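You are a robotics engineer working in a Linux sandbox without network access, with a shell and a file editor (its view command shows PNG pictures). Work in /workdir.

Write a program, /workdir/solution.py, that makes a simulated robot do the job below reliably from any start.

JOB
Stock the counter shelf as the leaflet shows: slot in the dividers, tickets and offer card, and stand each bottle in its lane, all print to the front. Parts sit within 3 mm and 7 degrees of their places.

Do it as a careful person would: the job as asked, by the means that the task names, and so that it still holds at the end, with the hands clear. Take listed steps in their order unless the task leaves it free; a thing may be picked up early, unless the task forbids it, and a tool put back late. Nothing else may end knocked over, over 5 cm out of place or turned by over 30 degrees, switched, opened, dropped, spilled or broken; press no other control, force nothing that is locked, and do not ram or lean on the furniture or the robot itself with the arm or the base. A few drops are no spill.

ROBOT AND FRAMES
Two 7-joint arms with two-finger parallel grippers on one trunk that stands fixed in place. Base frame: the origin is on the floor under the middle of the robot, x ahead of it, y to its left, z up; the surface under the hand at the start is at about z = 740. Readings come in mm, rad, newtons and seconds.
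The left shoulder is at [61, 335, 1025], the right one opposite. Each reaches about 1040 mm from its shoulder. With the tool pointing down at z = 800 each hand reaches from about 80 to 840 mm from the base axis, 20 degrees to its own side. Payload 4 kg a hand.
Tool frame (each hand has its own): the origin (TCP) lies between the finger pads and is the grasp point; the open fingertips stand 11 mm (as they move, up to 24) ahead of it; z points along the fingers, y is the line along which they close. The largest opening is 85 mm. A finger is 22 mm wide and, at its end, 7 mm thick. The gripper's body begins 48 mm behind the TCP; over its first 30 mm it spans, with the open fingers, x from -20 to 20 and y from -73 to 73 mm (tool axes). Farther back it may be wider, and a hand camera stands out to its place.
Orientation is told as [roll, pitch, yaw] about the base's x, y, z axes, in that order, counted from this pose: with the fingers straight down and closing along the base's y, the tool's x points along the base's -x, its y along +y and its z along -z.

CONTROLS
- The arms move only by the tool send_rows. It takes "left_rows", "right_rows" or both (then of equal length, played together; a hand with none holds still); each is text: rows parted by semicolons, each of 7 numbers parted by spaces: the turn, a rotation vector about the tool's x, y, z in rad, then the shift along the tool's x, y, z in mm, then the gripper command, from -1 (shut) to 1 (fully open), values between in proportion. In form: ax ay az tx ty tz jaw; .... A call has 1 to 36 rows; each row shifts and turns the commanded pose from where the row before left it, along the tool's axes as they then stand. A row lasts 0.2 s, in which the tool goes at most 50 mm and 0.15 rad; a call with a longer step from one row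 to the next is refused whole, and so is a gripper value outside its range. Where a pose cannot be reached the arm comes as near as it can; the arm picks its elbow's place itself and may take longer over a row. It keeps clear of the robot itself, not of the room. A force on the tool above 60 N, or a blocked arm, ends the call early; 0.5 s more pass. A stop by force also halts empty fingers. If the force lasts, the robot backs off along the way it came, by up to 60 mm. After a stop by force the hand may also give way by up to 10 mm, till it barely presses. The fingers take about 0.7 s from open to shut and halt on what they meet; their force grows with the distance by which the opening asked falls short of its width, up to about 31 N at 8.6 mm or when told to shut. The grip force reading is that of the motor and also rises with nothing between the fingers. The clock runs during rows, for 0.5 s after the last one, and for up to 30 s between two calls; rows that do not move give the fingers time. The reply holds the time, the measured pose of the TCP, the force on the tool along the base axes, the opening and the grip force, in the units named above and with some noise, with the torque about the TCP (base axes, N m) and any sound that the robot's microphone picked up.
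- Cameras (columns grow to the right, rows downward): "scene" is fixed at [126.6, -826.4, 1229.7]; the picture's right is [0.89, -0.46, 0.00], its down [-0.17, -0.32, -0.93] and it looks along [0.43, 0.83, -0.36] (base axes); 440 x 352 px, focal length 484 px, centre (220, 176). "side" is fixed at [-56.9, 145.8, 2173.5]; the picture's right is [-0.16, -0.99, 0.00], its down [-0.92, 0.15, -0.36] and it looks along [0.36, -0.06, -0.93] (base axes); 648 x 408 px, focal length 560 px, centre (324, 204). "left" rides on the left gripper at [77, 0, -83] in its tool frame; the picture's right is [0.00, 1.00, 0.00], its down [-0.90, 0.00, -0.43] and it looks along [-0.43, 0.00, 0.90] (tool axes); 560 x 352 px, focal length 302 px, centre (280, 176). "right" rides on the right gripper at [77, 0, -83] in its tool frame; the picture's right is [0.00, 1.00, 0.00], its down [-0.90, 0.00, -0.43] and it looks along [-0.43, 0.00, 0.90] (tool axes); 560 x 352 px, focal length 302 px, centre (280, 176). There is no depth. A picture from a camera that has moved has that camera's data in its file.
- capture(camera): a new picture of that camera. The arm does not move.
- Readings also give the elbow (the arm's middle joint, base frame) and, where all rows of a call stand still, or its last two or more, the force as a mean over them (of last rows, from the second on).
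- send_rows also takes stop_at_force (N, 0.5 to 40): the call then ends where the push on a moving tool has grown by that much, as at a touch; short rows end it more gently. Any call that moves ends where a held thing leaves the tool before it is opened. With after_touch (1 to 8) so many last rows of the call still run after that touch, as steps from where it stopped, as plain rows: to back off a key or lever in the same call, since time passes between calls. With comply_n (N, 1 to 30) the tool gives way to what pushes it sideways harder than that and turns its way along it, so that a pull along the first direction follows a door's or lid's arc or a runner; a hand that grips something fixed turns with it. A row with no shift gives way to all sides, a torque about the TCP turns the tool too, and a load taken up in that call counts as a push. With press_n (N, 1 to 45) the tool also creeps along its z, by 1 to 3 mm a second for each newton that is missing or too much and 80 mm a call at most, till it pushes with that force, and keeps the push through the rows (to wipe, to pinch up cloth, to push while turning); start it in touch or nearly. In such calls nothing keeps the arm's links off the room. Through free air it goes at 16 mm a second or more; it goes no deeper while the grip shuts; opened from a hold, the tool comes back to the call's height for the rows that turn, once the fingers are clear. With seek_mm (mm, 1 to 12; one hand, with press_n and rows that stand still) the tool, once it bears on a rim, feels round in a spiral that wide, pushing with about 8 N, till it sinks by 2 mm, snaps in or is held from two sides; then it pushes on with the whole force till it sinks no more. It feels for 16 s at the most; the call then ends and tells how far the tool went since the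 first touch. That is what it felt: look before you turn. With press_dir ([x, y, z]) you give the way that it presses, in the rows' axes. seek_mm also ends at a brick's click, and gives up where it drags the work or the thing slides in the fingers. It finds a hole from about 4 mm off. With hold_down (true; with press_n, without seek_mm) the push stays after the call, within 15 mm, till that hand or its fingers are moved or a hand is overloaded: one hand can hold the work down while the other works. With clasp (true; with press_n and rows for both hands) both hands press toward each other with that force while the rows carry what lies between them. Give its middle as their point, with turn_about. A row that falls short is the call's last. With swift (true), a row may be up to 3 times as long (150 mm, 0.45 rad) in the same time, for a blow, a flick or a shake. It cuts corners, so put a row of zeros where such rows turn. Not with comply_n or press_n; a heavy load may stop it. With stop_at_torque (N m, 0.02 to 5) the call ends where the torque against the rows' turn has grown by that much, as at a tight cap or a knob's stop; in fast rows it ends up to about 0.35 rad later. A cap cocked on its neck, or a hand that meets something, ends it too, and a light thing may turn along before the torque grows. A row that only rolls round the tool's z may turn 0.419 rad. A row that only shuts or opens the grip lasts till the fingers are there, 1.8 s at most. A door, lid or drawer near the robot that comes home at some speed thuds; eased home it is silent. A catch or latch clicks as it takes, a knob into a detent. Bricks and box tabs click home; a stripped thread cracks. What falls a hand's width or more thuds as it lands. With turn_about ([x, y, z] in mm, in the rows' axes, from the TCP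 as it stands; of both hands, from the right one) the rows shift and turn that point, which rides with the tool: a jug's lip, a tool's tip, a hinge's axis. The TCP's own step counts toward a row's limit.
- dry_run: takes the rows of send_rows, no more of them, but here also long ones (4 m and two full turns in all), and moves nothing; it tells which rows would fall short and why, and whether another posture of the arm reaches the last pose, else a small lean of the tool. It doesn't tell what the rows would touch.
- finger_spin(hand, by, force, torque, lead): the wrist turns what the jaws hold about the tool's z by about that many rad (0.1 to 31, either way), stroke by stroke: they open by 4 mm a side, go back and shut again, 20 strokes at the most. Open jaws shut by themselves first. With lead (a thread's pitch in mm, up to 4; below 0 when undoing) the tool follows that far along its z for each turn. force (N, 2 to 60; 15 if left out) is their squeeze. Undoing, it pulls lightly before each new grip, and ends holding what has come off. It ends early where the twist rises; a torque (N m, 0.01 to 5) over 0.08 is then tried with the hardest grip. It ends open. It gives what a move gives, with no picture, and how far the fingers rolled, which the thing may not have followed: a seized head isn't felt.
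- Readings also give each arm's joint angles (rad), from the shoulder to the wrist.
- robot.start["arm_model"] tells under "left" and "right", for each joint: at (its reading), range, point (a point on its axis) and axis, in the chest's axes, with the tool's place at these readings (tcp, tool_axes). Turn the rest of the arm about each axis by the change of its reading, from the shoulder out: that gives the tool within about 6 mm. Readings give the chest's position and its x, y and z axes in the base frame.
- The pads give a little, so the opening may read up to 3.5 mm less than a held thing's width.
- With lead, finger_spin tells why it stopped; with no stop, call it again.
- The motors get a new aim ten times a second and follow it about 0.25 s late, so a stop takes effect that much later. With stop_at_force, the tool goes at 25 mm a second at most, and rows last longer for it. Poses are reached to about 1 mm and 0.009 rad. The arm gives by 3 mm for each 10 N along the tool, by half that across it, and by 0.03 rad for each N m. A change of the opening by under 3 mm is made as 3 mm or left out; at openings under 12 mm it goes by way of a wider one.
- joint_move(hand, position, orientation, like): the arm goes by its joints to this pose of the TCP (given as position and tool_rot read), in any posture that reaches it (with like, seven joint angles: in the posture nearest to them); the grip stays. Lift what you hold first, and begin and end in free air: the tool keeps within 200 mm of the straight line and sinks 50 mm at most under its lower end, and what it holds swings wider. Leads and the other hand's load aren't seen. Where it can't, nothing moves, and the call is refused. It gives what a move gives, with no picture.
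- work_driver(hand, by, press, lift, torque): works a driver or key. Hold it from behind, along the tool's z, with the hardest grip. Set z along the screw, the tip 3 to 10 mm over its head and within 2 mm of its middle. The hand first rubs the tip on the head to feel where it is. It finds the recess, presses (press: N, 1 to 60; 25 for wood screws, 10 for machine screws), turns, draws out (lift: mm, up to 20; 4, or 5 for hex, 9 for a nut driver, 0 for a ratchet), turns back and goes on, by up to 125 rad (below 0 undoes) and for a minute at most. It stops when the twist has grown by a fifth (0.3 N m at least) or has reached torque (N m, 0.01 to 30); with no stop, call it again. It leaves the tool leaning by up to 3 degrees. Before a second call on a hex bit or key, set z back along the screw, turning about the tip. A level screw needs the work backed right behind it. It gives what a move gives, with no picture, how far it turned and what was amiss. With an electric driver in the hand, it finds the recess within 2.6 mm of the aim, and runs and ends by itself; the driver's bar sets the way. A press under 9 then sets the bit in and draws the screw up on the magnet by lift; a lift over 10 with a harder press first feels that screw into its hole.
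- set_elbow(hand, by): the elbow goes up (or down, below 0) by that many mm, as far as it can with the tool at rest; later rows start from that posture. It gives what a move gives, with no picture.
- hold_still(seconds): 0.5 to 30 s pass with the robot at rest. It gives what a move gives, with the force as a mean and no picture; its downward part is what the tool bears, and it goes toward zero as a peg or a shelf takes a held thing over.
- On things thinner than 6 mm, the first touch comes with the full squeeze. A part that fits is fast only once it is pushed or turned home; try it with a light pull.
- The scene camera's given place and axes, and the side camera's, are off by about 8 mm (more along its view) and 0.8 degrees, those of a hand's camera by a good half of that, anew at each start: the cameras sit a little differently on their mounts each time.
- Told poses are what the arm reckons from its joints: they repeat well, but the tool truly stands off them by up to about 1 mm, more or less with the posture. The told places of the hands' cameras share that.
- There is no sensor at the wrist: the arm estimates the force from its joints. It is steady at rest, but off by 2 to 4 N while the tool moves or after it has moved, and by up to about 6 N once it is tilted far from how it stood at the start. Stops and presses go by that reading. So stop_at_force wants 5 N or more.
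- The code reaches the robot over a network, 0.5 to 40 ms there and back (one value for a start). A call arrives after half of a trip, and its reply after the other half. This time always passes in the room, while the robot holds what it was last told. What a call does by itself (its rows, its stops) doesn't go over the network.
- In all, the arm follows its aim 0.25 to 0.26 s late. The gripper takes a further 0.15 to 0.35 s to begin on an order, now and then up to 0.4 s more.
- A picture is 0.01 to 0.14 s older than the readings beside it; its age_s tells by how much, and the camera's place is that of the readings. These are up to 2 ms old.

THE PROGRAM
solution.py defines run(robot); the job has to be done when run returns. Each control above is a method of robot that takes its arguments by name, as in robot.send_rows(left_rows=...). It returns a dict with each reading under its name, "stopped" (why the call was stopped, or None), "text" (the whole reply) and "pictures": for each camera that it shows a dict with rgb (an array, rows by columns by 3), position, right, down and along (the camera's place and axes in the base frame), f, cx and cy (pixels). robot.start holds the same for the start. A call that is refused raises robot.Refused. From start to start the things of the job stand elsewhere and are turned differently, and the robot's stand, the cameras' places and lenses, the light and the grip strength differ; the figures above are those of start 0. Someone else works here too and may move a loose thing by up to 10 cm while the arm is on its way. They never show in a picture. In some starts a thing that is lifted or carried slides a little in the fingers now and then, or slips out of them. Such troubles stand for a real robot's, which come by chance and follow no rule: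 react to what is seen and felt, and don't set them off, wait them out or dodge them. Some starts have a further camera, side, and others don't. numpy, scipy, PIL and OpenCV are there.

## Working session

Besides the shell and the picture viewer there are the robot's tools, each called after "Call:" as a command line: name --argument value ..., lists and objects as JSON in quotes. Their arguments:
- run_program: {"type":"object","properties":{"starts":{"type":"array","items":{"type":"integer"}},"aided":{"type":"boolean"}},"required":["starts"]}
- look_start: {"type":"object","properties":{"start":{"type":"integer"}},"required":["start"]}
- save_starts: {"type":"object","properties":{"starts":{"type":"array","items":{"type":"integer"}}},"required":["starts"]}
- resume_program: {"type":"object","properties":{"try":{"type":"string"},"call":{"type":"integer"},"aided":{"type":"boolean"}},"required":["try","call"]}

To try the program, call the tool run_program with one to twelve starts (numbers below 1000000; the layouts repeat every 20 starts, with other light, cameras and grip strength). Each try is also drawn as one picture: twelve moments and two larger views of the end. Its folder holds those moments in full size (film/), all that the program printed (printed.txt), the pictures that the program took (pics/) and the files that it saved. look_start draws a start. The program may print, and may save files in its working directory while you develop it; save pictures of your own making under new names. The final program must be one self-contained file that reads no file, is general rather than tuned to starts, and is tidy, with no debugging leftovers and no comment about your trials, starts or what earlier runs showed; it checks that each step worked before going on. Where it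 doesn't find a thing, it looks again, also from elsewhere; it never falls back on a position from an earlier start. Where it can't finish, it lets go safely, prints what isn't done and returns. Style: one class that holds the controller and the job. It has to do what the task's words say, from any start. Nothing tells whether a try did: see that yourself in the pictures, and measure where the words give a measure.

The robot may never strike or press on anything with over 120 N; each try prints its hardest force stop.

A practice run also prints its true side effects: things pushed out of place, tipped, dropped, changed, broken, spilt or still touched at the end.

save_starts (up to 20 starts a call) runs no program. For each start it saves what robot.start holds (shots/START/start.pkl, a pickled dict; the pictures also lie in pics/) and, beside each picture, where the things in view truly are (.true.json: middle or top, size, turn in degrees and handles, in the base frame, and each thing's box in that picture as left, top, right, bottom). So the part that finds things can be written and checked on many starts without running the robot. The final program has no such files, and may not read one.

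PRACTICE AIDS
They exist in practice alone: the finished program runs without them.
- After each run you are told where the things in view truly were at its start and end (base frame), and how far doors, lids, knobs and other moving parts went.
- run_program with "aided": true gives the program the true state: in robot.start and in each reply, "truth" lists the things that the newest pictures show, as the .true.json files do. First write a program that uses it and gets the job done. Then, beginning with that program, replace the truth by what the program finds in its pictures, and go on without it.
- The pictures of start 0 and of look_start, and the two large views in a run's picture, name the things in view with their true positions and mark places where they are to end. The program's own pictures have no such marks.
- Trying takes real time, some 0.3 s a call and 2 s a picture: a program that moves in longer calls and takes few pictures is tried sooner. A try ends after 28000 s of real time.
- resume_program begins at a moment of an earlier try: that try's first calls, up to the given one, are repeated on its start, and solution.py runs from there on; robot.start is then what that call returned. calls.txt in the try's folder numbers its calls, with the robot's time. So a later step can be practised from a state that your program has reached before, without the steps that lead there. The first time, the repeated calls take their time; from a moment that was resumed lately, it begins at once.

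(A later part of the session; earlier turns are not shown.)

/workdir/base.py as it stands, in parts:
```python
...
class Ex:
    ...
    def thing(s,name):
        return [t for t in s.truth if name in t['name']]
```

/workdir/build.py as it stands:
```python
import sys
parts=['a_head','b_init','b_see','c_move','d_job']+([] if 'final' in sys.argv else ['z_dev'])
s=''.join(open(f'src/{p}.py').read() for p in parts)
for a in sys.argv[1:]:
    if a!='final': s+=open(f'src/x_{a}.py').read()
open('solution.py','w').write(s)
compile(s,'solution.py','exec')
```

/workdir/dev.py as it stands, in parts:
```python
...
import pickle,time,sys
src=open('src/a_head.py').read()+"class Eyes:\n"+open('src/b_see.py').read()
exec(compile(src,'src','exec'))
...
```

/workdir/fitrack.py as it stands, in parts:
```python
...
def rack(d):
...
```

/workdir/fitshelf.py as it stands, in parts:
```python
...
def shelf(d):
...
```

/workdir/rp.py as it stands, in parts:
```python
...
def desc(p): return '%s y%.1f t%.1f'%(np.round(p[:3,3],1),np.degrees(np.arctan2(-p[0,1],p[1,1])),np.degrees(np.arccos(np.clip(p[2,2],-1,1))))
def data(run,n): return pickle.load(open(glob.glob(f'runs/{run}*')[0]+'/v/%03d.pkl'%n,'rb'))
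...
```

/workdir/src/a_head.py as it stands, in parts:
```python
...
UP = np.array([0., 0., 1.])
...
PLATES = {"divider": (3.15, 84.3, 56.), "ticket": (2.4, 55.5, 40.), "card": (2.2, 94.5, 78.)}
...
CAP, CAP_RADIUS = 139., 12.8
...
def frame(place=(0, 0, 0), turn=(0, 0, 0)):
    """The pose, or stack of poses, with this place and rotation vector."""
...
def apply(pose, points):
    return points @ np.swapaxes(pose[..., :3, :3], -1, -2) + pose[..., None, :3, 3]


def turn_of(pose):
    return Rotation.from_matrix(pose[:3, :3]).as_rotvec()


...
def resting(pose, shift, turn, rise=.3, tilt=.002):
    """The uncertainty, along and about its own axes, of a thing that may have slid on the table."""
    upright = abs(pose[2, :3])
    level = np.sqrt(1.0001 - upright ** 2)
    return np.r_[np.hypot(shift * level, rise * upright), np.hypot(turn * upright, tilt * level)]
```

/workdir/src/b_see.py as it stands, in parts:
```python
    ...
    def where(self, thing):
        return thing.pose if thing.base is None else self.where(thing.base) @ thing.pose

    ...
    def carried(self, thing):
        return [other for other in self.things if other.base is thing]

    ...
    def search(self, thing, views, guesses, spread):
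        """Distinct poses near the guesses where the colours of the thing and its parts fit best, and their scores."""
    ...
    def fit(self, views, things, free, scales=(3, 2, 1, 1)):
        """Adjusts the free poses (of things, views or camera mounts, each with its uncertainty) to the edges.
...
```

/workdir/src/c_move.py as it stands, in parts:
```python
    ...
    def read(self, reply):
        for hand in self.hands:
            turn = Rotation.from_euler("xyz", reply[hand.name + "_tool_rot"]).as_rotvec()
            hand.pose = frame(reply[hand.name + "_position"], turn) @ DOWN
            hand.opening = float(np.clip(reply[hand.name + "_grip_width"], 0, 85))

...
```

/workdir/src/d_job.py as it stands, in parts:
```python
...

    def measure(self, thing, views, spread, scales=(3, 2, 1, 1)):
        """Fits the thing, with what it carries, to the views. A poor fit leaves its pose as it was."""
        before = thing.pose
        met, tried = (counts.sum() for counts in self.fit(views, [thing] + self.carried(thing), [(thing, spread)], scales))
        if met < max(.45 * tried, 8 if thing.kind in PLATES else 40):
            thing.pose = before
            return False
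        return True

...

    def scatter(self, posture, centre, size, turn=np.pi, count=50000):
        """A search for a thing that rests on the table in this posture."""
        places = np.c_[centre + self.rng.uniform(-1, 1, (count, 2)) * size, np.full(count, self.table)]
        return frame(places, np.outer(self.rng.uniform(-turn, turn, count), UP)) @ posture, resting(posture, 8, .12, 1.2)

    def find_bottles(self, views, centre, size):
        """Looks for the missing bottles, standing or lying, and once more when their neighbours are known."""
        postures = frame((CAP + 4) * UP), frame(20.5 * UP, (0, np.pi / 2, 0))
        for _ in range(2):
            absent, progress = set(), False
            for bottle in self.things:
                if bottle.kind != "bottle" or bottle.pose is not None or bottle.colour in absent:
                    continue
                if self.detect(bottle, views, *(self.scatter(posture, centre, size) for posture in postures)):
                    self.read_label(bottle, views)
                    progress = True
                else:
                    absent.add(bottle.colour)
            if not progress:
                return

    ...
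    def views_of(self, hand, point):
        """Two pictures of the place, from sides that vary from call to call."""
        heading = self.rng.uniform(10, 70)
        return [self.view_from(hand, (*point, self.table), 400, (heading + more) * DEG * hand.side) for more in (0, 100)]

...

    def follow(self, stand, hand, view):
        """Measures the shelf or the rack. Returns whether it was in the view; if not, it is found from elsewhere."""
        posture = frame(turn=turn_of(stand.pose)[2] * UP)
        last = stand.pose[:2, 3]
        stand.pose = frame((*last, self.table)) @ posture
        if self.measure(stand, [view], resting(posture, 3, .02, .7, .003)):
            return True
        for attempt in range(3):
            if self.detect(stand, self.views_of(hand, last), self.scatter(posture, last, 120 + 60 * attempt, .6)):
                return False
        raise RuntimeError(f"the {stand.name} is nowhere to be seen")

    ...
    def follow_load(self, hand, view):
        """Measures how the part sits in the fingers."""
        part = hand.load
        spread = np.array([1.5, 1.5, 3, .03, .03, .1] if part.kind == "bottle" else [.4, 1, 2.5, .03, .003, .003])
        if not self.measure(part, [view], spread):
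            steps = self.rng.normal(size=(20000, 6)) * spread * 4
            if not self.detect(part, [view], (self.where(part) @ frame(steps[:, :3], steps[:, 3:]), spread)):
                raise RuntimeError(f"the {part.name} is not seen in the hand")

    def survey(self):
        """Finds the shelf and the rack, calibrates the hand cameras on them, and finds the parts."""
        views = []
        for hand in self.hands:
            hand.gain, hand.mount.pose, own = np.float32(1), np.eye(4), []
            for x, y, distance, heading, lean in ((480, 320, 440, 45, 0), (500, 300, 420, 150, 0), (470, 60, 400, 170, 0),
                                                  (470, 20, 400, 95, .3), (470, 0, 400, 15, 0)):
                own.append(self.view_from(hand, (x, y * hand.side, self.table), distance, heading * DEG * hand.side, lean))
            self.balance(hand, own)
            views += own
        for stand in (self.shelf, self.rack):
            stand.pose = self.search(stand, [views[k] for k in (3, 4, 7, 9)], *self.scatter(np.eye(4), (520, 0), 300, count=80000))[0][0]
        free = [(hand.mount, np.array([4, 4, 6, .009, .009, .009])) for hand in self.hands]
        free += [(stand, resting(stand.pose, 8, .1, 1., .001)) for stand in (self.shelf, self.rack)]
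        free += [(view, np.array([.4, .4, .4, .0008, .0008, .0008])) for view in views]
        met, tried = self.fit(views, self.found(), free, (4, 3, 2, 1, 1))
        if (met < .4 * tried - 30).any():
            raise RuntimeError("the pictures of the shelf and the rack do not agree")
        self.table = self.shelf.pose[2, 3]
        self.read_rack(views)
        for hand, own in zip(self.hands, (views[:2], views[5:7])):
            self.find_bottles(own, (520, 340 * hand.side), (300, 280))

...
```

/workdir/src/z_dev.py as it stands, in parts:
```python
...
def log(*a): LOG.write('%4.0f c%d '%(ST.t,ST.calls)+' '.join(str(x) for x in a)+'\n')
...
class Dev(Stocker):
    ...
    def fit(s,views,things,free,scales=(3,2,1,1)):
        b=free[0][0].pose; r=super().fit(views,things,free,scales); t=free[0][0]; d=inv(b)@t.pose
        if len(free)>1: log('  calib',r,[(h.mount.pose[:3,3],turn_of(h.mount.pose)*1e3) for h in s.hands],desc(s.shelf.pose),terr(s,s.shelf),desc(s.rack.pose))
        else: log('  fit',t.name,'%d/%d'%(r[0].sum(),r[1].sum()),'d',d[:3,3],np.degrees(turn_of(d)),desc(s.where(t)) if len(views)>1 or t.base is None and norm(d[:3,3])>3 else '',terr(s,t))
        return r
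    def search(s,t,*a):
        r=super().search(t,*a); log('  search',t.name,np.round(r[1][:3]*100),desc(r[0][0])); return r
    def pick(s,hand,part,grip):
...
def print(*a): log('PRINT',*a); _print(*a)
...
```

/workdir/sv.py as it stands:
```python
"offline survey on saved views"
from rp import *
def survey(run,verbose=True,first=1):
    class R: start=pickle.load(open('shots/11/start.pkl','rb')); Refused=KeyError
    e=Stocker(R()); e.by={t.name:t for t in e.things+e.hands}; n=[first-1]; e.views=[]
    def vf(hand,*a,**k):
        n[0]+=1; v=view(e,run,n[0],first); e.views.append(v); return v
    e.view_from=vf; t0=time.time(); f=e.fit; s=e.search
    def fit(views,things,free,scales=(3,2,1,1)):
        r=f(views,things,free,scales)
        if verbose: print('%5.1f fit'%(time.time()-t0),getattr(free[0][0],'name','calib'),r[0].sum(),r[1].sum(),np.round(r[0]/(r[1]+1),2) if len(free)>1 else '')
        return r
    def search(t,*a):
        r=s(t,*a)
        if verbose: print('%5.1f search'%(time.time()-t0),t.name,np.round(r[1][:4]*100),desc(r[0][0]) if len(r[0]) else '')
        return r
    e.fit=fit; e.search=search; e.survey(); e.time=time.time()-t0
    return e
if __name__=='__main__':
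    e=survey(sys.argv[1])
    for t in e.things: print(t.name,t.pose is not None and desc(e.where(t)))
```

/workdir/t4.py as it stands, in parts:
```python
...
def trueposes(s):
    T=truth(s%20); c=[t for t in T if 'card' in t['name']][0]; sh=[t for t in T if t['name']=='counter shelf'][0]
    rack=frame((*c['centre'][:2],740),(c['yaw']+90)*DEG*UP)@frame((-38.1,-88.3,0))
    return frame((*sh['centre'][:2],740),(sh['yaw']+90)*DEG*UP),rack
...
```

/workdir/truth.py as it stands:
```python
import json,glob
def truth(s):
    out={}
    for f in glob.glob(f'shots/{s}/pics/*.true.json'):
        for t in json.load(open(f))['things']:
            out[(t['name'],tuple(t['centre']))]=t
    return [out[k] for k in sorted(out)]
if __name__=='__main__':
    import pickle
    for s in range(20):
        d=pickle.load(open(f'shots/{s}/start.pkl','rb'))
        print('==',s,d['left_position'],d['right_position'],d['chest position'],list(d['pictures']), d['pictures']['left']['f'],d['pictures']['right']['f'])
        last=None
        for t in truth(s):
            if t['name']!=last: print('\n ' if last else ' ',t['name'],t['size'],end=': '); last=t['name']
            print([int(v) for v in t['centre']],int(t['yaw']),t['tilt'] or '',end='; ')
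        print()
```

```bash
cd /workdir && python - <<'E'
def sub(path,a,b,count=1):
    s=open(path).read(); assert a in s,(path,a); open(path,'w').write(s.replace(a,b,count))
sub('src/b_see.py','/ BASE)','/ .22)')
p='src/d_job.py'
s=open(p).read()
a=s.index('    def measure('); b=s.index('    def scatter(')
s=s[:a]+'''    def measure(self, thing, views, spread, scales=(3, 2, 1, 1), also=()):
        """Fits the thing, with what it carries, to the views.

        Returns how many more edge points are met than are needed, or 0 for a poor fit, which leaves its pose as it was.
        """
        before = thing.pose
        met, tried = (counts.sum() for counts in self.fit(views, [thing] + self.carried(thing), [(thing, spread), *also], scales))
        surplus = max(met - .4 * tried - (4 if thing.kind in PLATES else 25), 0)
        if not surplus:
            thing.pose = before
        return surplus

    def detect(self, thing, views, searches, also=()):
        """Looks for the thing and keeps the best fit. Each search is a stack of guessed poses and their spread."""
        blocks = [thing] + [block for block, _ in also]
        best, before = 0, [block.pose for block in blocks]
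        candidates = [(score, pose, spread) for guesses, spread in searches
                      for pose, score in zip(*self.search(thing, views, guesses, spread)) if score > 0]
        outcome = before
        for _, guess, spread in sorted(candidates, key=lambda candidate: -candidate[0])[:5]:
            for block, pose in zip(blocks, before):
                block.pose = pose
            thing.pose = guess if thing.base is None else inv(self.where(thing.base)) @ guess
            surplus = self.measure(thing, views, spread + (1, 1, 1, 0, 0, 0), (4, 3, 2, 1, 1), also)
            if surplus > best:
                best, outcome = surplus, [block.pose for block in blocks]
        for block, pose in zip(blocks, outcome):
            block.pose = pose
        return best > 0

'''+s[b:]
open(p,'w').write(s)
sub(p,'*(self.scatter(posture, centre, size) for posture in postures)):','[self.scatter(posture, centre, size) for posture in postures]):')
sub(p,'self.views_of(hand, last), self.scatter(posture, last, 120 + 60 * attempt, .6)):','self.views_of(hand, last), [self.scatter(posture, last, 120 + 60 * attempt, .6)]):')
sub(p,'(self.where(part) @ frame(steps[:, :3], steps[:, 3:]), spread)):','[(self.where(part) @ frame(steps[:, :3], steps[:, 3:]), spread)]):')
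sub(p,'''        if self.measure(stand, [view], resting(posture, 3, .02, .7, .003)):
            return True
''','''        if self.measure(stand, [view], resting(posture, 3, .02, .7, .003)) and norm(stand.pose[:2, 3] - last) < 4:
            return True
''')
sub(p,'''        for stand in (self.shelf, self.rack):
            stand.pose = self.search(stand, [views[k] for k in (3, 4, 7, 9)], *self.scatter(np.eye(4), (520, 0), 300, count=80000))[0][0]
        free = [(hand.mount, np.array([4, 4, 6, .009, .009, .009])) for hand in self.hands]
''','''        free = [(hand.mount, np.array([4, 4, 6, .009, .009, .009])) for hand in self.hands]
        for stand in (self.shelf, self.rack):
            if not self.detect(stand, views[2:5] + views[7::2], [self.scatter(np.eye(4), (520, 0), 300, count=80000)], free):
                raise RuntimeError(f"the {stand.name} is not to be seen")
''')
E
cat > t6.py <<'E'
from sv import *
from t4 import trueposes
from truth import truth
for run in sys.argv[1:]:
    s=int(run.split('start')[1])
    try: e=survey(run,False)
    except RuntimeError as x: print(run,x); continue
    sh,rk=trueposes(s); T=data(run,10)['truth']+data(run,6)['truth']+truth(s%20)
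    o=[]
    for t in e.things:
        if t.kind=='bottle':
            if t.pose is None: o.append('MISS '+t.name); continue
            c=apply(t.pose,np.array([[0,0,75-CAP]]))[0]; x=min(T,key=lambda x:norm(c-x['centre']))
            if norm(c-x['centre'])<30: o.append('%.1f/%d'%(norm(c-x['centre']),(np.degrees(np.arctan2(-t.pose[0,1],t.pose[1,1]))-x['yaw']-90+180)%360-180))
            elif t.colour=='red': o.append('R%d'%(-t.pose[2,0]*9.9))
            else: o.append('?')
    print(s,'%.0fs'%e.time,desc(inv(sh)@e.shelf.pose),desc(inv(rk)@e.rack.pose),''.join(t.colour[0] for t in e.things if t.kind=='ticket'),' '.join(o))
E
export OMP_NUM_THREADS=1 OPENBLAS_NUM_THREADS=1; sed -i 's/^rp.BASE.*$//' t4.py; python t6.py 009_start2{0,1,2,3,4} > tmp/o1 2>&1 & python t6.py 009_start2{5,6,7,8,9} 008_start11 > tmp/o2 2>&1; wait; cat tmp/o1 tmp/o2
```

```text
20 47s [ 0.3 -0.9 -0.5] y0.1 t0.1 [-0.3  0.9 -0.8] y0.1 t0.0 grrby 1.6/0 1.3/0 ? R9 R9 1.8/0 MISS green bottle 6 1.4/0 R9 R9
21 46s [ 0.3 -0.5  2. ] y0.4 t0.2 [-0.8  0.4  1.7] y-0.3 t0.1 grrby 1.6/0 2.3/0 ? R9 R9 2.0/0 1.9/0 1.5/0 R9 R9
22 52s [ 0.2 -0.5  0.5] y0.2 t0.1 [-0.6  0.1  0.3] y-0.3 t0.1 grrby 1.3/0 1.4/0 ? R9 R9 0.5/0 1.4/-3 1.5/0 R9 R9
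23 50s [1.1 0.7 3.7] y-0.1 t0.1 [0.5 0.4 3.1] y0.2 t0.1 grrby 2.8/0 3.2/0 3.2/0 R9 R9 3.1/0 2.3/0 2.9/0 R9 R9
24 51s [-0.1 -0.   2.8] y-0.1 t0.1 [-0.   0.5  2.5] y0.0 t0.1 grrby 2.2/0 3.0/0 ? R9 R9 3.0/0 2.2/0 2.6/0 R9 R9
25 47s [-0.6  0.9 -0.2] y-0.1 t0.1 [-0.7  0.6 -0.6] y-0.4 t0.1 grrby 1.1/1 1.5/0 0.9/0 R9 R9 1.8/1 2.2/0 ? R9 R9
26 48s [-0.1  0.3  0.7] y-0.4 t0.2 [-0.5  0.5  0.4] y-0.3 t0.0 grrby 0.7/0 1.2/0 ? R9 R9 1.4/0 MISS green bottle 6 0.7/0 R9 R9
27 51s [ 0.2  0.5 -0.1] y0.4 t0.1 [-0.9  0.8 -0.3] y-0.5 t0.2 grrby 1.6/0 0.8/1 ? R9 R9 0.9/0 3.2/0 0.7/0 R9 R9
28 51s [-0.4 -1.2 -0.4] y0.2 t0.1 [-1.   0.3 -0.6] y-0.4 t0.1 grrby 1.0/0 1.0/0 ? R9 R9 1.5/0 1.3/0 0.8/0 R9 R9
29 51s [-0.4  1.4 -1.9] y0.1 t0.2 [-1.1  2.2 -2.1] y-0.4 t0.2 grrby 3.3/0 2.8/0 ? R9 R9 3.2/0 MISS green bottle 6 3.4/2 R9 R9
11 50s [ 0.  -0.   0.7] y0.4 t0.0 [-0.7  0.7  0.3] y-0.3 t0.1 grrby 1.4/0 0.5/0 ? R9 R9 0.4/0 1.0/0 0.8/0 R9 R9
```

```bash
cd /workdir && python - <<'E'
def sub(path,a,b,count=1):
    s=open(path).read(); assert a in s,(path,a); open(path,'w').write(s.replace(a,b,count))
p='src/d_job.py'
sub(p,'''                raise RuntimeError(f"the {stand.name} is not to be seen")
''','''                raise RuntimeError(f"the {stand.name} is not to be seen")
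            self.level(stand)
''')
sub(p,'''resting(stand.pose, 8, .1, 1., .001)) for''','''resting(stand.pose, 8, .1, .6, .001)) for''')
sub(p,'np.array([.4, .4, .4, .0008, .0008, .0008])','np.array([.7, .7, .7, .001, .001, .001])')
sub(p,'''        posture = frame(turn=turn_of(stand.pose)[2] * UP)
        last = stand.pose[:2, 3]
        stand.pose = frame((*last, self.table)) @ posture
''','''        self.level(stand)
        last, posture = stand.pose[:2, 3], frame(turn=turn_of(stand.pose))
''')
sub(p,'''    def follow(self, stand''','''    def level(self, stand):
        stand.pose = frame((*stand.pose[:2, 3], self.table), np.arctan2(stand.pose[1, 0], stand.pose[0, 0]) * UP)

    def follow(self, stand''')
p='src/z_dev.py'
sub(p,'''        if len(free)>1: log(''','''        if len(free)>4: log(''')
sub(p,'''desc(r[0][0])); return r''','''desc(r[0][0])) if r[1][0]>0 else 0; return r''')
sub(p,'''        else: log('  fit\'''','''        elif r[0].sum()>.35*r[1].sum() or len(scales)<5: log('  fit\'''')
E
export OMP_NUM_THREADS=1 OPENBLAS_NUM_THREADS=1; python t6.py 009_start23 > tmp/o1 2>&1 & python t6.py 009_start29 > tmp/o2 2>&1; wait; cat tmp/o1 tmp/o2; python build.py
```

```text
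23 52s [1.2 0.6 0.5] y-0.1 t0.1 [ 0.6  0.3 -0.2] y0.2 t0.1 grrby 2.1/1 1.2/0 1.1/0 R9 R9 0.9/-179 1.3/0 1.3/0 R9 R9
29 51s [-0.3  1.3  0. ] y0.1 t0.1 [-1.1  2.1 -0.2] y-0.4 t0.1 grrby 1.4/0 1.1/0 ? R9 R9 1.4/0 2.1/0 1.3/1 R9 R9
```

Call:
run_program --starts '[11,20,23]' --aided true

```text
start 11: the program ran to its end; ended at 623 s after 371 calls; force stops 0; side effects: none; picture: runs/010_start11/film.png
truly, at the start (base frame, mm): counter shelf middle [503.0, 23.0, 827.0], turned -87.0 degrees; shelf divider middle [306.0, 137.0, 776.0], turned -87.0 degrees; shelf divider middle [344.0, 138.0, 776.0], turned -87.0 degrees; shelf divider middle [311.0, 35.0, 776.0], turned -87.0 degrees; shelf divider middle [349.0, 37.0, 776.0], turned -87.0 degrees; shelf ticket middle [358.0, -145.0, 768.0], turned -87.0 degrees; shelf ticket middle [316.0, -67.0, 768.0], turned -87.0 degrees; shelf ticket middle [394.0, -104.0, 768.0], turned -87.0 degrees; shelf ticket middle [320.0, -147.0, 768.0], turned -87.0 degrees; shelf ticket middle [354.0, -65.0, 768.0], turned -87.0 degrees; special offer card middle [385.0, 89.0, 787.0], turned -87.0 degrees; small toilet gel bottle middle [414.0, -263.0, 819.0], turned -65.0 degrees; small toilet gel bottle middle [507.0, -351.0, 819.0], turned 115.0 degrees; small floor cleaner bottle middle [413.0, -369.0, 819.0], turned 11.0 degrees; small floor cleaner bottle middle [584.0, -249.0, 819.0], turned -120.0 degrees; small dish liquid bottle middle [499.0, -256.0, 819.0], turned 45.0 degrees
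truly, at the end (base frame, mm): counter shelf middle [503.0, 23.0, 827.0], turned -87.0 degrees; shelf divider middle [505.0, -11.0, 776.0], turned 3.0 degrees; shelf divider middle [508.0, -79.0, 776.0], turned 4.0 degrees; shelf divider middle [497.0, 125.0, 776.0], turned 3.0 degrees; shelf divider middle [501.0, 57.0, 776.0], turned 3.0 degrees; shelf ticket middle [429.0, 157.0, 773.0], turned -87.0 degrees; shelf ticket middle [433.0, 86.0, 768.0], turned -86.0 degrees; shelf ticket middle [436.0, 19.0, 768.0], turned -86.0 degrees; shelf ticket middle [445.0, -117.0, 768.0], turned -87.0 degrees; shelf ticket middle [441.0, -49.0, 768.0], turned -87.0 degrees; special offer card middle [385.0, 89.0, 787.0], turned -87.0 degrees; small toilet gel bottle middle [516.0, 159.0, 823.0], turned -85.0 degrees; small toilet gel bottle middle [507.0, -351.0, 819.0], turned 115.0 degrees; small floor cleaner bottle middle [519.0, 93.0, 823.0], turned -87.0 degrees; small floor cleaner bottle middle [584.0, -249.0, 819.0], turned -120.0 degrees; small dish liquid bottle middle [522.0, 24.0, 823.0], turned -88.0 degrees
Setback: no grip takes the red bottle 8 to its place
Setback: no grip takes the red bottle 8 to its place
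Setback: no grip takes the red bottle 8 to its place
Setback: no grip takes the red bottle 8 to its place
Traceback (most recent call last):
  File "solution.py", line 1049, in run
    try: Dev(Wrap(robot)).work()
         ~~~~~~~~~~~~~~~~~~~~~^^
  File "solution.py", line 973, in work
    self.stock("bottle", colour, frame((x, y, FLOOR + CAP)))
    ~~~~~~~~~~^^^^^^^^^^^^^^^^^^^^^^^^^^^^^^^^^^^^^^^^^^^^^^
  File "solution.py", line 962, in stock
    raise RuntimeError(f"the {kind} is not in its place")
RuntimeError: the bottle is not in its place

start 20: the program ran to its end; ended at 601 s after 323 calls; force stops 0; side effects: none; picture: runs/010_start20/film.png
truly, at the start (base frame, mm): counter shelf middle [577.0, 26.0, 827.0], turned 85.0 degrees; shelf divider middle [340.0, 150.0, 776.0], turned -84.0 degrees; shelf divider middle [377.0, 155.0, 776.0], turned -84.0 degrees; shelf divider middle [351.0, 49.0, 776.0], turned -84.0 degrees; shelf divider middle [388.0, 53.0, 776.0], turned -84.0 degrees; shelf ticket middle [408.0, -128.0, 768.0], turned -84.0 degrees; shelf ticket middle [362.0, -52.0, 768.0], turned -84.0 degrees; shelf ticket middle [441.0, -84.0, 768.0], turned -84.0 degrees; shelf ticket middle [370.0, -132.0, 768.0], turned -84.0 degrees; shelf ticket middle [399.0, -48.0, 768.0], turned -84.0 degrees; special offer card middle [421.0, 108.0, 787.0], turned -84.0 degrees; small toilet gel bottle middle [452.0, -243.0, 819.0], turned -64.0 degrees; small toilet gel bottle middle [547.0, -329.0, 819.0], turned 116.0 degrees; small floor cleaner bottle middle [463.0, -338.0, 819.0], turned -9.0 degrees; small floor cleaner bottle middle [621.0, -224.0, 819.0], turned -119.0 degrees; small dish liquid bottle middle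 [546.0, -216.0, 819.0], turned -130.0 degrees
truly, at the end (base frame, mm): counter shelf middle [577.0, 26.0, 827.0], turned 85.0 degrees; shelf divider middle [580.0, 60.0, 776.0], turned 175.0 degrees; shelf divider middle [586.0, 128.0, 776.0], turned 175.0 degrees; shelf divider middle [569.0, -75.0, 776.0], turned 175.0 degrees; shelf divider middle [573.0, -8.0, 776.0], turned 175.0 degrees; shelf ticket middle [630.0, -116.0, 768.0], turned 85.0 degrees; shelf ticket middle [636.0, -47.0, 768.0], turned 85.0 degrees; shelf ticket middle [643.0, 21.0, 768.0], turned 85.0 degrees; shelf ticket middle [654.0, 157.0, 768.0], turned 86.0 degrees; shelf ticket middle [649.0, 89.0, 768.0], turned 85.0 degrees; special offer card middle [420.0, 108.0, 787.0], turned -84.0 degrees; small toilet gel bottle middle [546.0, -106.0, 823.0], turned 89.0 degrees; small toilet gel bottle middle [547.0, -329.0, 819.0], turned 116.0 degrees; small floor cleaner bottle middle [463.0, -338.0, 819.0], turned -9.0 degrees; small floor cleaner bottle middle [621.0, -224.0, 819.0], turned -119.0 degrees; small dish liquid bottle middle [546.0, -216.0, 819.0], turned -130.0 degrees
Setback: the green bottle 1 is not as it was
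Setback: the green bottle 1 is not as it was
Setback: the green bottle 1 is not as it was
Setback: the green bottle 1 is not as it was
Traceback (most recent call last):
  File "solution.py", line 1049, in run
    try: Dev(Wrap(robot)).work()
         ~~~~~~~~~~~~~~~~~~~~~^^
  File "solution.py", line 973, in work
    self.stock("bottle", colour, frame((x, y, FLOOR + CAP)))
    ~~~~~~~~~~^^^^^^^^^^^^^^^^^^^^^^^^^^^^^^^^^^^^^^^^^^^^^^
  File "solution.py", line 962, in stock
    raise RuntimeError(f"the {kind} is not in its place")
RuntimeError: the bottle is not in its place

start 23: the program ran to its end; ended at 644 s after 381 calls; force stops 0; side effects: none; picture: runs/010_start23/film.png
truly, at the start (base frame, mm): counter shelf middle [519.0, -35.0, 827.0], turned -77.0 degrees; shelf divider middle [303.0, 84.0, 776.0], turned -86.0 degrees; shelf divider middle [341.0, 87.0, 776.0], turned -86.0 degrees; shelf divider middle [310.0, -18.0, 776.0], turned -86.0 degrees; shelf divider middle [348.0, -15.0, 776.0], turned -86.0 degrees; shelf ticket middle [361.0, -196.0, 768.0], turned -86.0 degrees; shelf ticket middle [317.0, -119.0, 768.0], turned -86.0 degrees; shelf ticket middle [396.0, -154.0, 768.0], turned -86.0 degrees; shelf ticket middle [323.0, -199.0, 768.0], turned -86.0 degrees; shelf ticket middle [355.0, -117.0, 768.0], turned -86.0 degrees; special offer card middle [382.0, 39.0, 787.0], turned -86.0 degrees; small toilet gel bottle middle [386.0, -336.0, 819.0], turned -68.0 degrees; small toilet gel bottle middle [475.0, -428.0, 819.0], turned 112.0 degrees; small floor cleaner bottle middle [396.0, -450.0, 819.0], turned 86.0 degrees; small floor cleaner bottle middle [556.0, -329.0, 819.0], turned -123.0 degrees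; small dish liquid bottle middle [455.0, -310.0, 819.0], turned -140.0 degrees
truly, at the end (base frame, mm): counter shelf middle [519.0, -35.0, 827.0], turned -77.0 degrees; shelf divider middle [512.0, -1.0, 776.0], turned 13.0 degrees; shelf divider middle [543.0, -134.0, 776.0], turned 13.0 degrees; shelf divider middle [497.0, 65.0, 776.0], turned 13.0 degrees; shelf divider middle [528.0, -67.0, 776.0], turned 13.0 degrees; shelf ticket middle [424.0, 84.0, 768.0], turned -77.0 degrees; shelf ticket middle [440.0, 16.0, 768.0], turned -77.0 degrees; shelf ticket middle [455.0, -49.0, 768.0], turned -77.0 degrees; shelf ticket middle [486.0, -182.0, 768.0], turned -77.0 degrees; shelf ticket middle [470.0, -116.0, 768.0], turned -77.0 degrees; special offer card middle [382.0, 39.0, 787.0], turned -86.0 degrees; small toilet gel bottle middle [507.0, 102.0, 823.0], turned -74.0 degrees; small toilet gel bottle middle [475.0, -428.0, 819.0], turned 112.0 degrees; small floor cleaner bottle middle [396.0, -450.0, 819.0], turned 86.0 degrees; small floor cleaner bottle middle [522.0, 37.0, 823.0], turned -78.0 degrees; small dish liquid bottle middle [538.0, -30.0, 823.0], turned -77.0 degrees
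Setback: the yellow bottle 7 is not as it was
Setback: no grip takes the red bottle 9 to its place
Setback: no grip takes the red bottle 9 to its place
Setback: no grip takes the red bottle 9 to its place
Setback: no grip takes the red bottle 9 to its place
Traceback (most recent call last):
  File "solution.py", line 1049, in run
    try: Dev(Wrap(robot)).work()
         ~~~~~~~~~~~~~~~~~~~~~^^
  File "solution.py", line 973, in work
    self.stock("bottle", colour, frame((x, y, FLOOR + CAP)))
    ~~~~~~~~~~^^^^^^^^^^^^^^^^^^^^^^^^^^^^^^^^^^^^^^^^^^^^^^
  File "solution.py", line 962, in stock
    raise RuntimeError(f"the {kind} is not in its place")
RuntimeError: the bottle is not in its place
```

```bash
cd /workdir; for r in 010_start11 010_start20 010_start23; do echo == $r; grep -E "release|INSPECT|PRINT|SOUND|flipped" runs/$r/log.txt | cut -c1-130 | sed 's/  */ /g' | awk 'NR<=28' | tail -n +5; done
```

```text
== 010_start11
 213 c109 release [ 0.6 -33.9 55.3] y89.8 t0.6 F [0.8, -1.8, 1.7] Terr [ 0.5 -0. 0.8] 0 tt1
 216 c112 INSPECT divider 0 True [-0. -0.5 -0. ] [-0.1 0.1 -0.1] real 399
 254 c133 release [ -0.2 -102.2 51.1] y89.8 t0.1 F [1.5, -2.6, 3.1] Terr [ 0.6 0.5 -3.9] 0 tt1
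 256 c136 INSPECT divider 1 True [-0. -0.3 -0. ] [-0.2 0.1 0.2] real 458
 291 c157 release [-65.6 137. 44.5] y0.0 t0.3 F [0.5, -0.8, 3.0] Terr [ 0.5 -2.3 -1.5] 0 tt2
 293 c160 INSPECT blue ticket 3 True [-0.2 0.4 0.5] [0. 0.4 0.4] real 512
 326 c181 release [-66. 67.7 38.7] y0.2 t0.1 F [-0.2, -1.0, 0.5] Terr [ 0.6 -0.2 0.3] -0 tt1
 329 c184 INSPECT green ticket 0 True [0. 0.2 1.2] [-0.1 0.3 -0.6] real 576
 361 c205 release [-66.1 0.4 36.9] y0.3 t0.2 F [1.5, -1.4, 2.7] Terr [ 0.5 0.4 -0.6] -0 tt0
 364 c208 INSPECT yellow ticket 4 True [0.1 0.7 0.3] [-0.2 -0.2 -0.4] real 644
 393 c227 release [-65.3 -68.5 36. ] y-0.2 t0.1 F [0.5, -0.6, 2.7] Terr [ 0.9 -0.4 -2.2] 0 tt0
 396 c230 INSPECT red ticket 1 True [-0.3 0.7 0.5] [-0.3 0.3 0.3] real 698
 427 c251 release [ -66.2 -137.2 37.5] y-0.3 t0.2 F [-0.1, -1.1, 1.8] Terr [ 0.2 -1. -1. ] 0 tt0
 429 c254 INSPECT red ticket 2 True [-0.4 0.1 0.5] [-0. 0.4 0.4] real 748
 466 c276 release [ 21.6 136.3 147.4] y0.0 t0.3 F [-0.7, -0.8, -0.3] Terr [1.3 0.2 1. ] -1 tt1
 469 c279 INSPECT blue bottle 5 True [0.8 0.2 1. ] [ 0.2 -0.4 1.5] real 805
 506 c300 release [ 21.2 69.3 147.9] y0.0 t0.3 F [-1.3, -0.9, -0.2] Terr [ 1. -0.7 0.3] 0 tt0
 509 c303 INSPECT green bottle 1 True [0.2 0.4 0.8] [-0. -0.5 -0.3] real 863
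 571 c337 release [ 19.7 -0. 148.9] y0.2 t0.5 F [1.4, -1.4, -0.7] Terr [ 0.9 -0.4 2.2] -0 tt0
 588 c347 INSPECT yellow bottle 7 False [501.2 24. 740. ] [0.2 0.1 2.9] real 977
 621 c368 release [ 21. 0. 148.7] y0.3 t0.4 F [0.8, -2.4, -1.2] Terr [ 1.4 -0.2 2. ] 2 tt1
 623 c371 INSPECT yellow bottle 7 True [-1.1 -0.2 0.1] [-0.2 -0.2 1.9] real 1029
 623 c371 PRINT Setback: no grip takes the red bottle 8 to its place
 623 c371 PRINT Setback: no grip takes the red bottle 8 to its place
== 010_start20
 162 c79 release [-0.6 34.4 54.6] y89.8 t0.3 F [2.8, -0.5, 2.2] Terr [ 1.4 0.1 -0. ] -0 tt1
 165 c82 INSPECT divider 3 True [0. 0.5 0.5] [ 0.1 0.1 -0.2] real 306
 203 c101 release [ -0.8 -34. 54.2] y89.9 t0.5 F [1.2, 0.8, 2.4] Terr [ 1.4 -0.1 0.6] -0 tt1
 205 c104 INSPECT divider 0 True [-0. 0.7 0.2] [ 0.1 -0.2 -0. ] real 382
 255 c128 release [ -1. -102.3 53.8] y89.9 t0.2 F [-3.9, -0.5, 1.6] Terr [ 0.5 1.1 -0.2] 0 tt0
 257 c131 INSPECT divider 1 True [-0. 0.7 -0.5] [ 0.1 -0.1 0.3] real 457
 307 c156 release [-66.4 136.8 39.6] y-0.3 t0.4 F [0.7, 1.0, 2.8] Terr [1.1 1.2 1.4] -0 tt1
 310 c159 INSPECT blue ticket 3 True [-0. 0.5 1.9] [-0.1 -0.4 -0.6] real 533
 350 c181 release [-66.1 67.8 38.4] y0.1 t0.2 F [-0.8, 1.5, 1.9] Terr [-0.8 0.6 -0.1] 0 tt1
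 353 c184 INSPECT green ticket 0 True [-0.4 0.7 0.5] [-0.4 0.1 0.4] real 611
 392 c206 release [-66.8 -0.6 36.8] y-0.3 t0.1 F [-0.6, 0.8, 2.3] Terr [-0.1 0.9 -0.7] -0 tt0
 394 c209 INSPECT yellow ticket 4 True [-0.5 -0.4 0.6] [ 0.1 0.2 -0.1] real 681
 442 c233 release [-66.4 -68.9 38.6] y0.2 t0.3 F [-1.5, -0.8, 3.2] Terr [0.8 1.4 0.7] 0 tt0
 445 c236 INSPECT red ticket 1 True [-0.1 -1.2 -0.2] [0.1 0.3 0.3] real 755
 490 c259 release [ -66.6 -136. 36.2] y0.4 t0.3 F [-2.7, -0.1, 4.2] Terr [ 0.8 0.1 -1. ] -1 tt0
 493 c262 INSPECT red ticket 2 True [-0.3 -1.3 0.2] [0. 0.3 0.3] real 824
 543 c288 release [ 21. 135.6 149. ] y0.3 t0.2 F [1.2, 1.4, 0.7] Terr [-1. 0.4 0.8] -4 tt1
 545 c291 INSPECT blue bottle 5 True [ 0. -0.6 0.8] [ 0. -0.1 -2.2] real 895
 558 c295 label flipped green bottle 1 Terr [-1.1 -0.6 -0.1] 180 tt0
 558 c295 PRINT Setback: the green bottle 1 is not as it was
 576 c305 PRINT Setback: the green bottle 1 is not as it was
 588 c314 PRINT Setback: the green bottle 1 is not as it was
 601 c323 PRINT Setback: the green bottle 1 is not as it was
== 010_start23
 217 c109 release [ -0.3 -33.8 54.7] y90.0 t0.1 F [-0.3, 1.2, 1.0] Terr [-0.8 0.5 2. ] -0 tt0
 220 c112 INSPECT divider 3 True [ 0.1 -0.4 0.1] [-0.1 0.1 0. ] real 405
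 257 c131 release [ -0.1 -102. 53.2] y90.1 t0.2 F [1.9, 2.2, 2.6] Terr [-0.1 1.8 0.1] -0 tt1
 259 c134 INSPECT divider 1 True [0.1 0.7 0.7] [-0.1 -0.2 0. ] real 463
 294 c153 release [-66.5 136.5 35.8] y0.1 t0.1 F [0.5, 0.8, 2.4] Terr [0.5 1. 0.5] -0 tt1
 297 c156 INSPECT blue ticket 3 True [-0.1 1. -0.7] [0.2 0. 0.1] real 520
 326 c173 release [-65.9 68.2 39.7] y0.1 t0.1 F [-0.5, 0.1, 0.7] Terr [0.6 0.9 0.3] 0 tt1
 328 c176 INSPECT green ticket 0 True [-0.1 0.6 1.3] [-0.2 0.1 0.4] real 579
 360 c197 release [-65.7 0.6 37.4] y0.3 t0.4 F [-0.1, 3.3, 1.3] Terr [ 1.1 1.6 -0.2] 0 tt0
 363 c200 INSPECT yellow ticket 4 True [-0.1 0.7 0.7] [-0.1 0. 0.3] real 645
 394 c221 release [-66.5 -68.3 38.6] y-0.0 t0.2 F [-0.8, 1.9, 2.3] Terr [0.9 0.8 0.4] -0 tt0
 397 c224 INSPECT red ticket 1 True [-0.1 -0. 1. ] [-0.1 -0. -0.1] real 700
 429 c245 release [ -65.9 -137.2 38.4] y-0.1 t0.4 F [0.5, 1.0, 0.1] Terr [0.3 0.5 1.1] -0 tt0
 432 c248 INSPECT red ticket 2 True [-0. 0.3 0.2] [0.3 0.3 0.4] real 751
 469 c270 release [ 20.4 135.7 149.5] y0.2 t0.2 F [0.2, 1.9, -2.3] Terr [1.2 0.7 2.7] -3 tt1
 472 c273 INSPECT blue bottle 5 True [-0.6 0.1 0.6] [ 0. -0.3 2. ] real 807
 506 c292 release [ 20.9 69.1 148.2] y-0.1 t0.1 F [0.4, 1.7, -1.7] Terr [1.2 1.2 1.3] 1 tt1
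 508 c295 INSPECT green bottle 6 True [-1.2 0.7 1.1] [-0.2 -0.6 -1. ] real 860
 543 c316 release [ 20.7 -0.2 152.6] y-0.2 t0.3 F [0.5, 2.4, -3.5] Terr [2.7 1.4 5.6] -1 tt1
 546 c319 INSPECT yellow bottle 7 False [-2.6 0.1 0.4] [ 0.2 -0.2 -2.2] real 915
 576 c339 release [ 20.1 -0.7 152.5] y-0.1 t0.2 F [-0.2, 2.6, -2.1] Terr [2.1 0.9 5.2] 0 tt1
 593 c348 INSPECT yellow bottle 7 False [516. -29.4 740.5] [ 0.3 0. 12.7] real 979
 608 c357 PRINT Setback: the yellow bottle 7 is not as it was
 641 c378 release [ 20.7 -0. 153.1] y-0.0 t0.4 F [-0.4, 1.0, -3.0] Terr [2.1 0.9 6.1] -1 tt0
```

```bash
cd /workdir && awk '/PICK blue ticket 3/,/INSPECT blue ticket/' runs/010_start11/log.txt | cut -c1-170 | sed 's/  */ /g'; awk '/PICK yellow bottle/,/INSPECT yellow bottle/' runs/010_start11/log.txt | cut -c1-170 | sed 's/  */ /g' | head -50
```

```text
 256 c136 PICK blue ticket 3 right [ 357.8 -145.6 778.2] y2.7 t0.1 grip [ 0. 0. 15.5] y-90.0 t0.0
 263 c139 look#27 right [ 357.4 -144.2 842.6] y-87.4 t0.2 w 14.8 q567 [0.7 0.8 0.3] model 0.7 s0.08
 263 c139 fit rack 802/978 d [ 0.8 0.4 -0.2] [-0.1 0. -0.1] 
 263 c139 fit blue ticket 3 156/170 d [ 0.2 -0. 0.2] [-0.1 0.1 -0.1] Terr [ 0.6 -0.1 0.4] -0 tt0
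 272 c147 held w 1.9 Terr [ 0.1 -0.8 -0.4] 0 tt0
 278 c150 look#28 right [427.1 156.2 972.3] y-86.7 t0.3 w 1.9 q567 [0.7 1.6 0.4] model 0.6 s0.61
 278 c150 fit blue ticket 3 75/107 d [ 0.3 -0.5 -1.3] [-0.9 -0. -0. ] Terr [ 0.6 -1.5 -1.4] 0 tt0
 278 c150 fit shelf 753/875 d [ 0.4 -0.6 -0. ] [ 0.1 0.1 -0. ] Terr [ 0.2 -0.3 0.2] 0 tt0
 286 c153 look#29 right [428.7 156.4 843.2] y-86.3 t1.1 w 1.9 q567 [0.8 1.3 0.3] model 0.6 s0.37
 286 c153 fit blue ticket 3 82/104 d [ 0.1 -0.7 0.2] [-0. 0.1 -0. ] Terr [ 1.2 -1.4 -1.3] -0 tt1
 286 c153 fit shelf 299/427 d [-0.3 0. 0.8] [ 0.3 0.2 -0.1] Terr [ 0.1 -0.5 1.1] 0 tt0
 291 c157 stopped: stopped in row 6 (right hand): the force on the tool changed by as much as was asked; the 
 291 c157 release [-65.6 137. 44.5] y0.0 t0.3 F [0.5, -0.8, 3.0] Terr [ 0.5 -2.3 -1.5] 0 tt2
 293 c160 look#30 right [429.2 156.6 847.6] y-86.7 t1.4 w 14.8 q567 [0.7 1.3 0.3] model 0.6 s0.38
 293 c160 fit shelf 548/749 d [ 0.3 -0.1 0.9] [ 0.2 -0. 0.1] Terr [ 0.1 -0.5 1.1] 0 tt0
 293 c160 fit blue ticket 3 116/167 d [-0.2 0.4 0.5] [0. 0.4 0.4] Terr [-0.3 -1.7 -2.9] 1 tt12
 293 c160 INSPECT blue ticket 3 True [-0.2 0.4 0.5] [0. 0.4 0.4] real 512
 509 c303 PICK yellow bottle 7 right [ 499.6 -256.4 882.6] y135.3 t0.3 grip [-3.4 0. 16.8] y180.0 t12.0
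 516 c306 look#55 right [ 501.9 -259.1 948.5] y-44.7 t12.1 w 39.6 q567 [0.8 1.6 1.5] model 2.2 s0.40
 516 c306 fit yellow bottle 7 230/363 d [ 1.5 -0.5 1.3] [-0.2 -0.3 -1. ] Terr [-0. 1.2 0.9] -1 tt0
 525 c314 held w 25.6 Terr [0.9 0.5 1.8] -0 tt0
 534 c318 look#56 right [ 521.3 24. 1081. ] y-176.6 t11.6 w 25.6 q567 [ 0.6 1.5 -1. ] model -0.8 s0.49
 534 c318 fit yellow bottle 7 260/346 d [-0.1 -0.4 -2.2] [ 0.4 -1.9 0. ] Terr [ 2.2 -0.5 -0.1] -1 tt1
 534 c318 fit shelf 1376/1647 d [0.5 0.1 0.2] [ 0.2 -0.1 0. ] Terr [ 0.1 -0.5 0.5] 0 tt0
 542 c321 look#57 right [521.1 23.3 974.6] y-176.5 t10.2 w 25.6 q567 [ 0.7 1.3 -1.1] model -0.9 s0.22
 542 c321 fit yellow bottle 7 215/352 d [ 1.4 -0.1 3.6] [-0. 1.6 2. ] Terr [ 1.7 -0.1 3.1] 2 tt2
 542 c321 fit shelf 1302/1804 d [-0.2 -0.1 0.1] [ 0.1 -0. -0. ] Terr [-0.1 -0.6 0.3] 0 tt0
 545 c324 look#58 right [ 518.2 24. 1081. ] y-178.6 t11.7 w 25.6 q567 [ 0.6 1.5 -1. ] model -0.9 s0.49
 545 c324 fit yellow bottle 7 267/357 d [-0.9 -0.1 -3.4] [ 0.1 -1.3 -1.9] Terr [ 2.4 -0.4 0.3] 1 tt0
 545 c324 fit shelf 1357/1633 d [ 0.1 -0. -0. ] [ 0.1 -0.1 -0. ] Terr [-0. -0.6 0.3] 0 tt0
 552 c327 look#59 right [521. 23.3 974.1] y-176.9 t10.2 w 25.6 q567 [ 0.7 1.3 -1.1] model -0.9 s0.22
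 552 c327 fit yellow bottle 7 224/347 d [1.1 0.2 3.6] [-0. 1.4 1.2] Terr [1.5 0. 3.9] 2 tt2
 552 c327 fit shelf 1316/1817 d [-0.2 0. -0.2] [ 0.2 -0. -0. ] Terr [-0.1 -0.6 0.1] 0 tt0
 555 c330 look#60 right [ 517.5 24.5 1081.1] y-177.7 t12.0 w 25.6 q567 [ 0.6 1.5 -1. ] model -0.8 s0.48
 555 c330 fit yellow bottle 7 269/354 d [-1. 0.1 -3.8] [ 0. -1.6 -1.4] Terr [2.3 0.2 0.2] 0 tt0
 555 c330 fit shelf 1354/1624 d [-0. 0.2 0.1] [ 0.1 -0.1 0. ] Terr [-0.2 -0.4 0.3] 0 tt0
 563 c333 look#61 right [520.2 24.4 974.9] y-176.8 t10.2 w 25.6 q567 [ 0.7 1.3 -1.1] model -0.9 s0.22
 563 c333 fit yellow bottle 7 233/353 d [0.4 0.3 2.4] [-0.2 1.1 -0.5] Terr [ 1.6 -0.4 2.3] -0 tt2
 563 c333 fit shelf 1339/1810 d [-0. -0. -0.] [ 0.1 -0.1 -0. ] Terr [-0.2 -0.4 0.2] 0 tt0
 571 c337 stopped: stopped in row 20 (right hand): the force on the tool changed by as much as was asked; the
 571 c337 release [ 19.7 -0. 148.9] y0.2 t0.5 F [1.4, -1.4, -0.7] Terr [ 0.9 -0.4 2.2] -0 tt0
 573 c340 look#62 right [519.1 23.2 950.7] y-175.9 t11.7 w 39.6 q567 [ 0.7 1.2 -1.1] model -0.9 s0.11
 573 c340 fit shelf 1772/2387 d [0.1 0.1 0.2] [ 0.2 -0. -0. ] Terr [-0.1 -0.3 0.4] 0 tt0
 573 c340 fit yellow bottle 7 165/366 d [-1.5 0.2 0.4] [-0.1 -0.3 2. ] Terr [ 0.3 -0.1 0.8] 2 tt0
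 582 c344 look#63 right [ 432.9 48.3 1018.7] y-15.4 t0.4 w 39.6 q567 [0.9 1.7 1.5] model 1.9 s0.32
 588 c347 look#64 right [ 509. 45.3 1033. ] y-120.3 t17.4 w 39.6 q567 [ 0.8 1.2 -0.2] model 0.2 s0.13
 588 c347 fit red bottle 3 12/13 d [-0. 0.3 -0.5] [-0.7 0. -0. ] [313.5 275.4 760.6] y-84.8 t90.2 T?
 588 c347 fit red bottle 4 70/87 d [-0.1 -0.3 -0. ] [ 0. 0. -0.] [556.9 293.8 760.8] y-85.5 t90.3 T?
 588 c347 fit green bottle 6 190/208 d [ 0.2 -0.8 0.3] [-0. 0. -0.5] [ 584.3 -250.6 882.8] y-31.4 t0.2 Terr [ 0.1 -1.5 -0.2] -1 tt0
 588 c347 fit yellow bottle 7 360/522 d [-1.7 0.4 -0.5] [ 0. 0.1 -0.5] [521.8 24. 887. ] y2.9 t0.2 Terr [-0.3 0.2 -0. ] -0 tt0
 588 c347 fit red bottle 8 86/113 d [-0.1 -0.3 0.2] [-0. 0. -0.] [475.8 287.3 761.1] y-85.7 t90.1 T?
 588 c347 search red bottle 3 [22. 19. 18.] [644.3 250.2 885.5] y-145.9 t0.1
 588 c347 search red bottle 3 [40. 30. 29.] [ 421.9 -117.7 761.6] y-154.3 t90.0
 588 c347 INSPECT yellow bottle 7 False [501.2 24. 740. ] [0.2 0.1 2.9] real 977
 588 c347 PICK yellow bottle 7 right [521.8 24. 887. ] y2.9 t0.2 grip [-3.3 -0.9 16.8] y-165.0 t12.0
 593 c350 look#65 right [518.6 22.7 953.7] y-162.3 t11.9 w 39.6 q567 [ 0.7 1.1 -0.9] model -0.6 s0.06
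 593 c350 fit yellow bottle 7 187/330 d [ 0.2 -0.5 0.5] [-0.3 -0.2 5.6] Terr [ 0.3 -0.5 0.4] 5 tt0
 602 c358 held w 25.6 Terr [ 0.9 -1. 0.5] 6 tt0
 605 c361 look#66 right [ 519.9 23.1 1081.9] y-161.5 t12.3 w 25.6 q567 [ 0.7 1.5 -0.7] model -0.5 s0.42
 605 c361 fit yellow bottle 7 185/304 d [ 0. -0.4 -0.8] [ 0.4 0. -3.3] Terr [ 0.6 -0.5 -0.7] 2 tt1
 605 c361 fit shelf 1256/1569 d [ 0.3 -0. 0.2] [ 0.2 -0.1 0.1] Terr [ 0.1 -0.4 0.4] 0 tt0
 613 c364 look#67 right [519.7 22.3 973.5] y-158.1 t11.9 w 25.6 q567 [ 0.7 1.2 -0.8] model -0.5 s0.11
 613 c364 fit yellow bottle 7 193/304 d [0.6 0.1 2.3] [-0.1 0.3 -0.4] Terr [ 1.2 -0.6 2.2] 2 tt1
 613 c364 fit shelf 1363/1784 d [-0.3 -0.1 0.1] [ 0.1 0. -0.1] Terr [-0. -0.4 0.3] 0 tt0
 621 c368 stopped: stopped in row 20 (right hand): the force on the tool changed by as much as was asked; the
 621 c368 release [ 21. 0. 148.7] y0.3 t0.4 F [0.8, -2.4, -1.2] Terr [ 1.4 -0.2 2. ] 2 tt1
 623 c371 look#68 right [519.8 23. 949.5] y-157.7 t11.9 w 39.6 q567 [ 0.7 1.1 -0.8] model -0.6 s0.05
```

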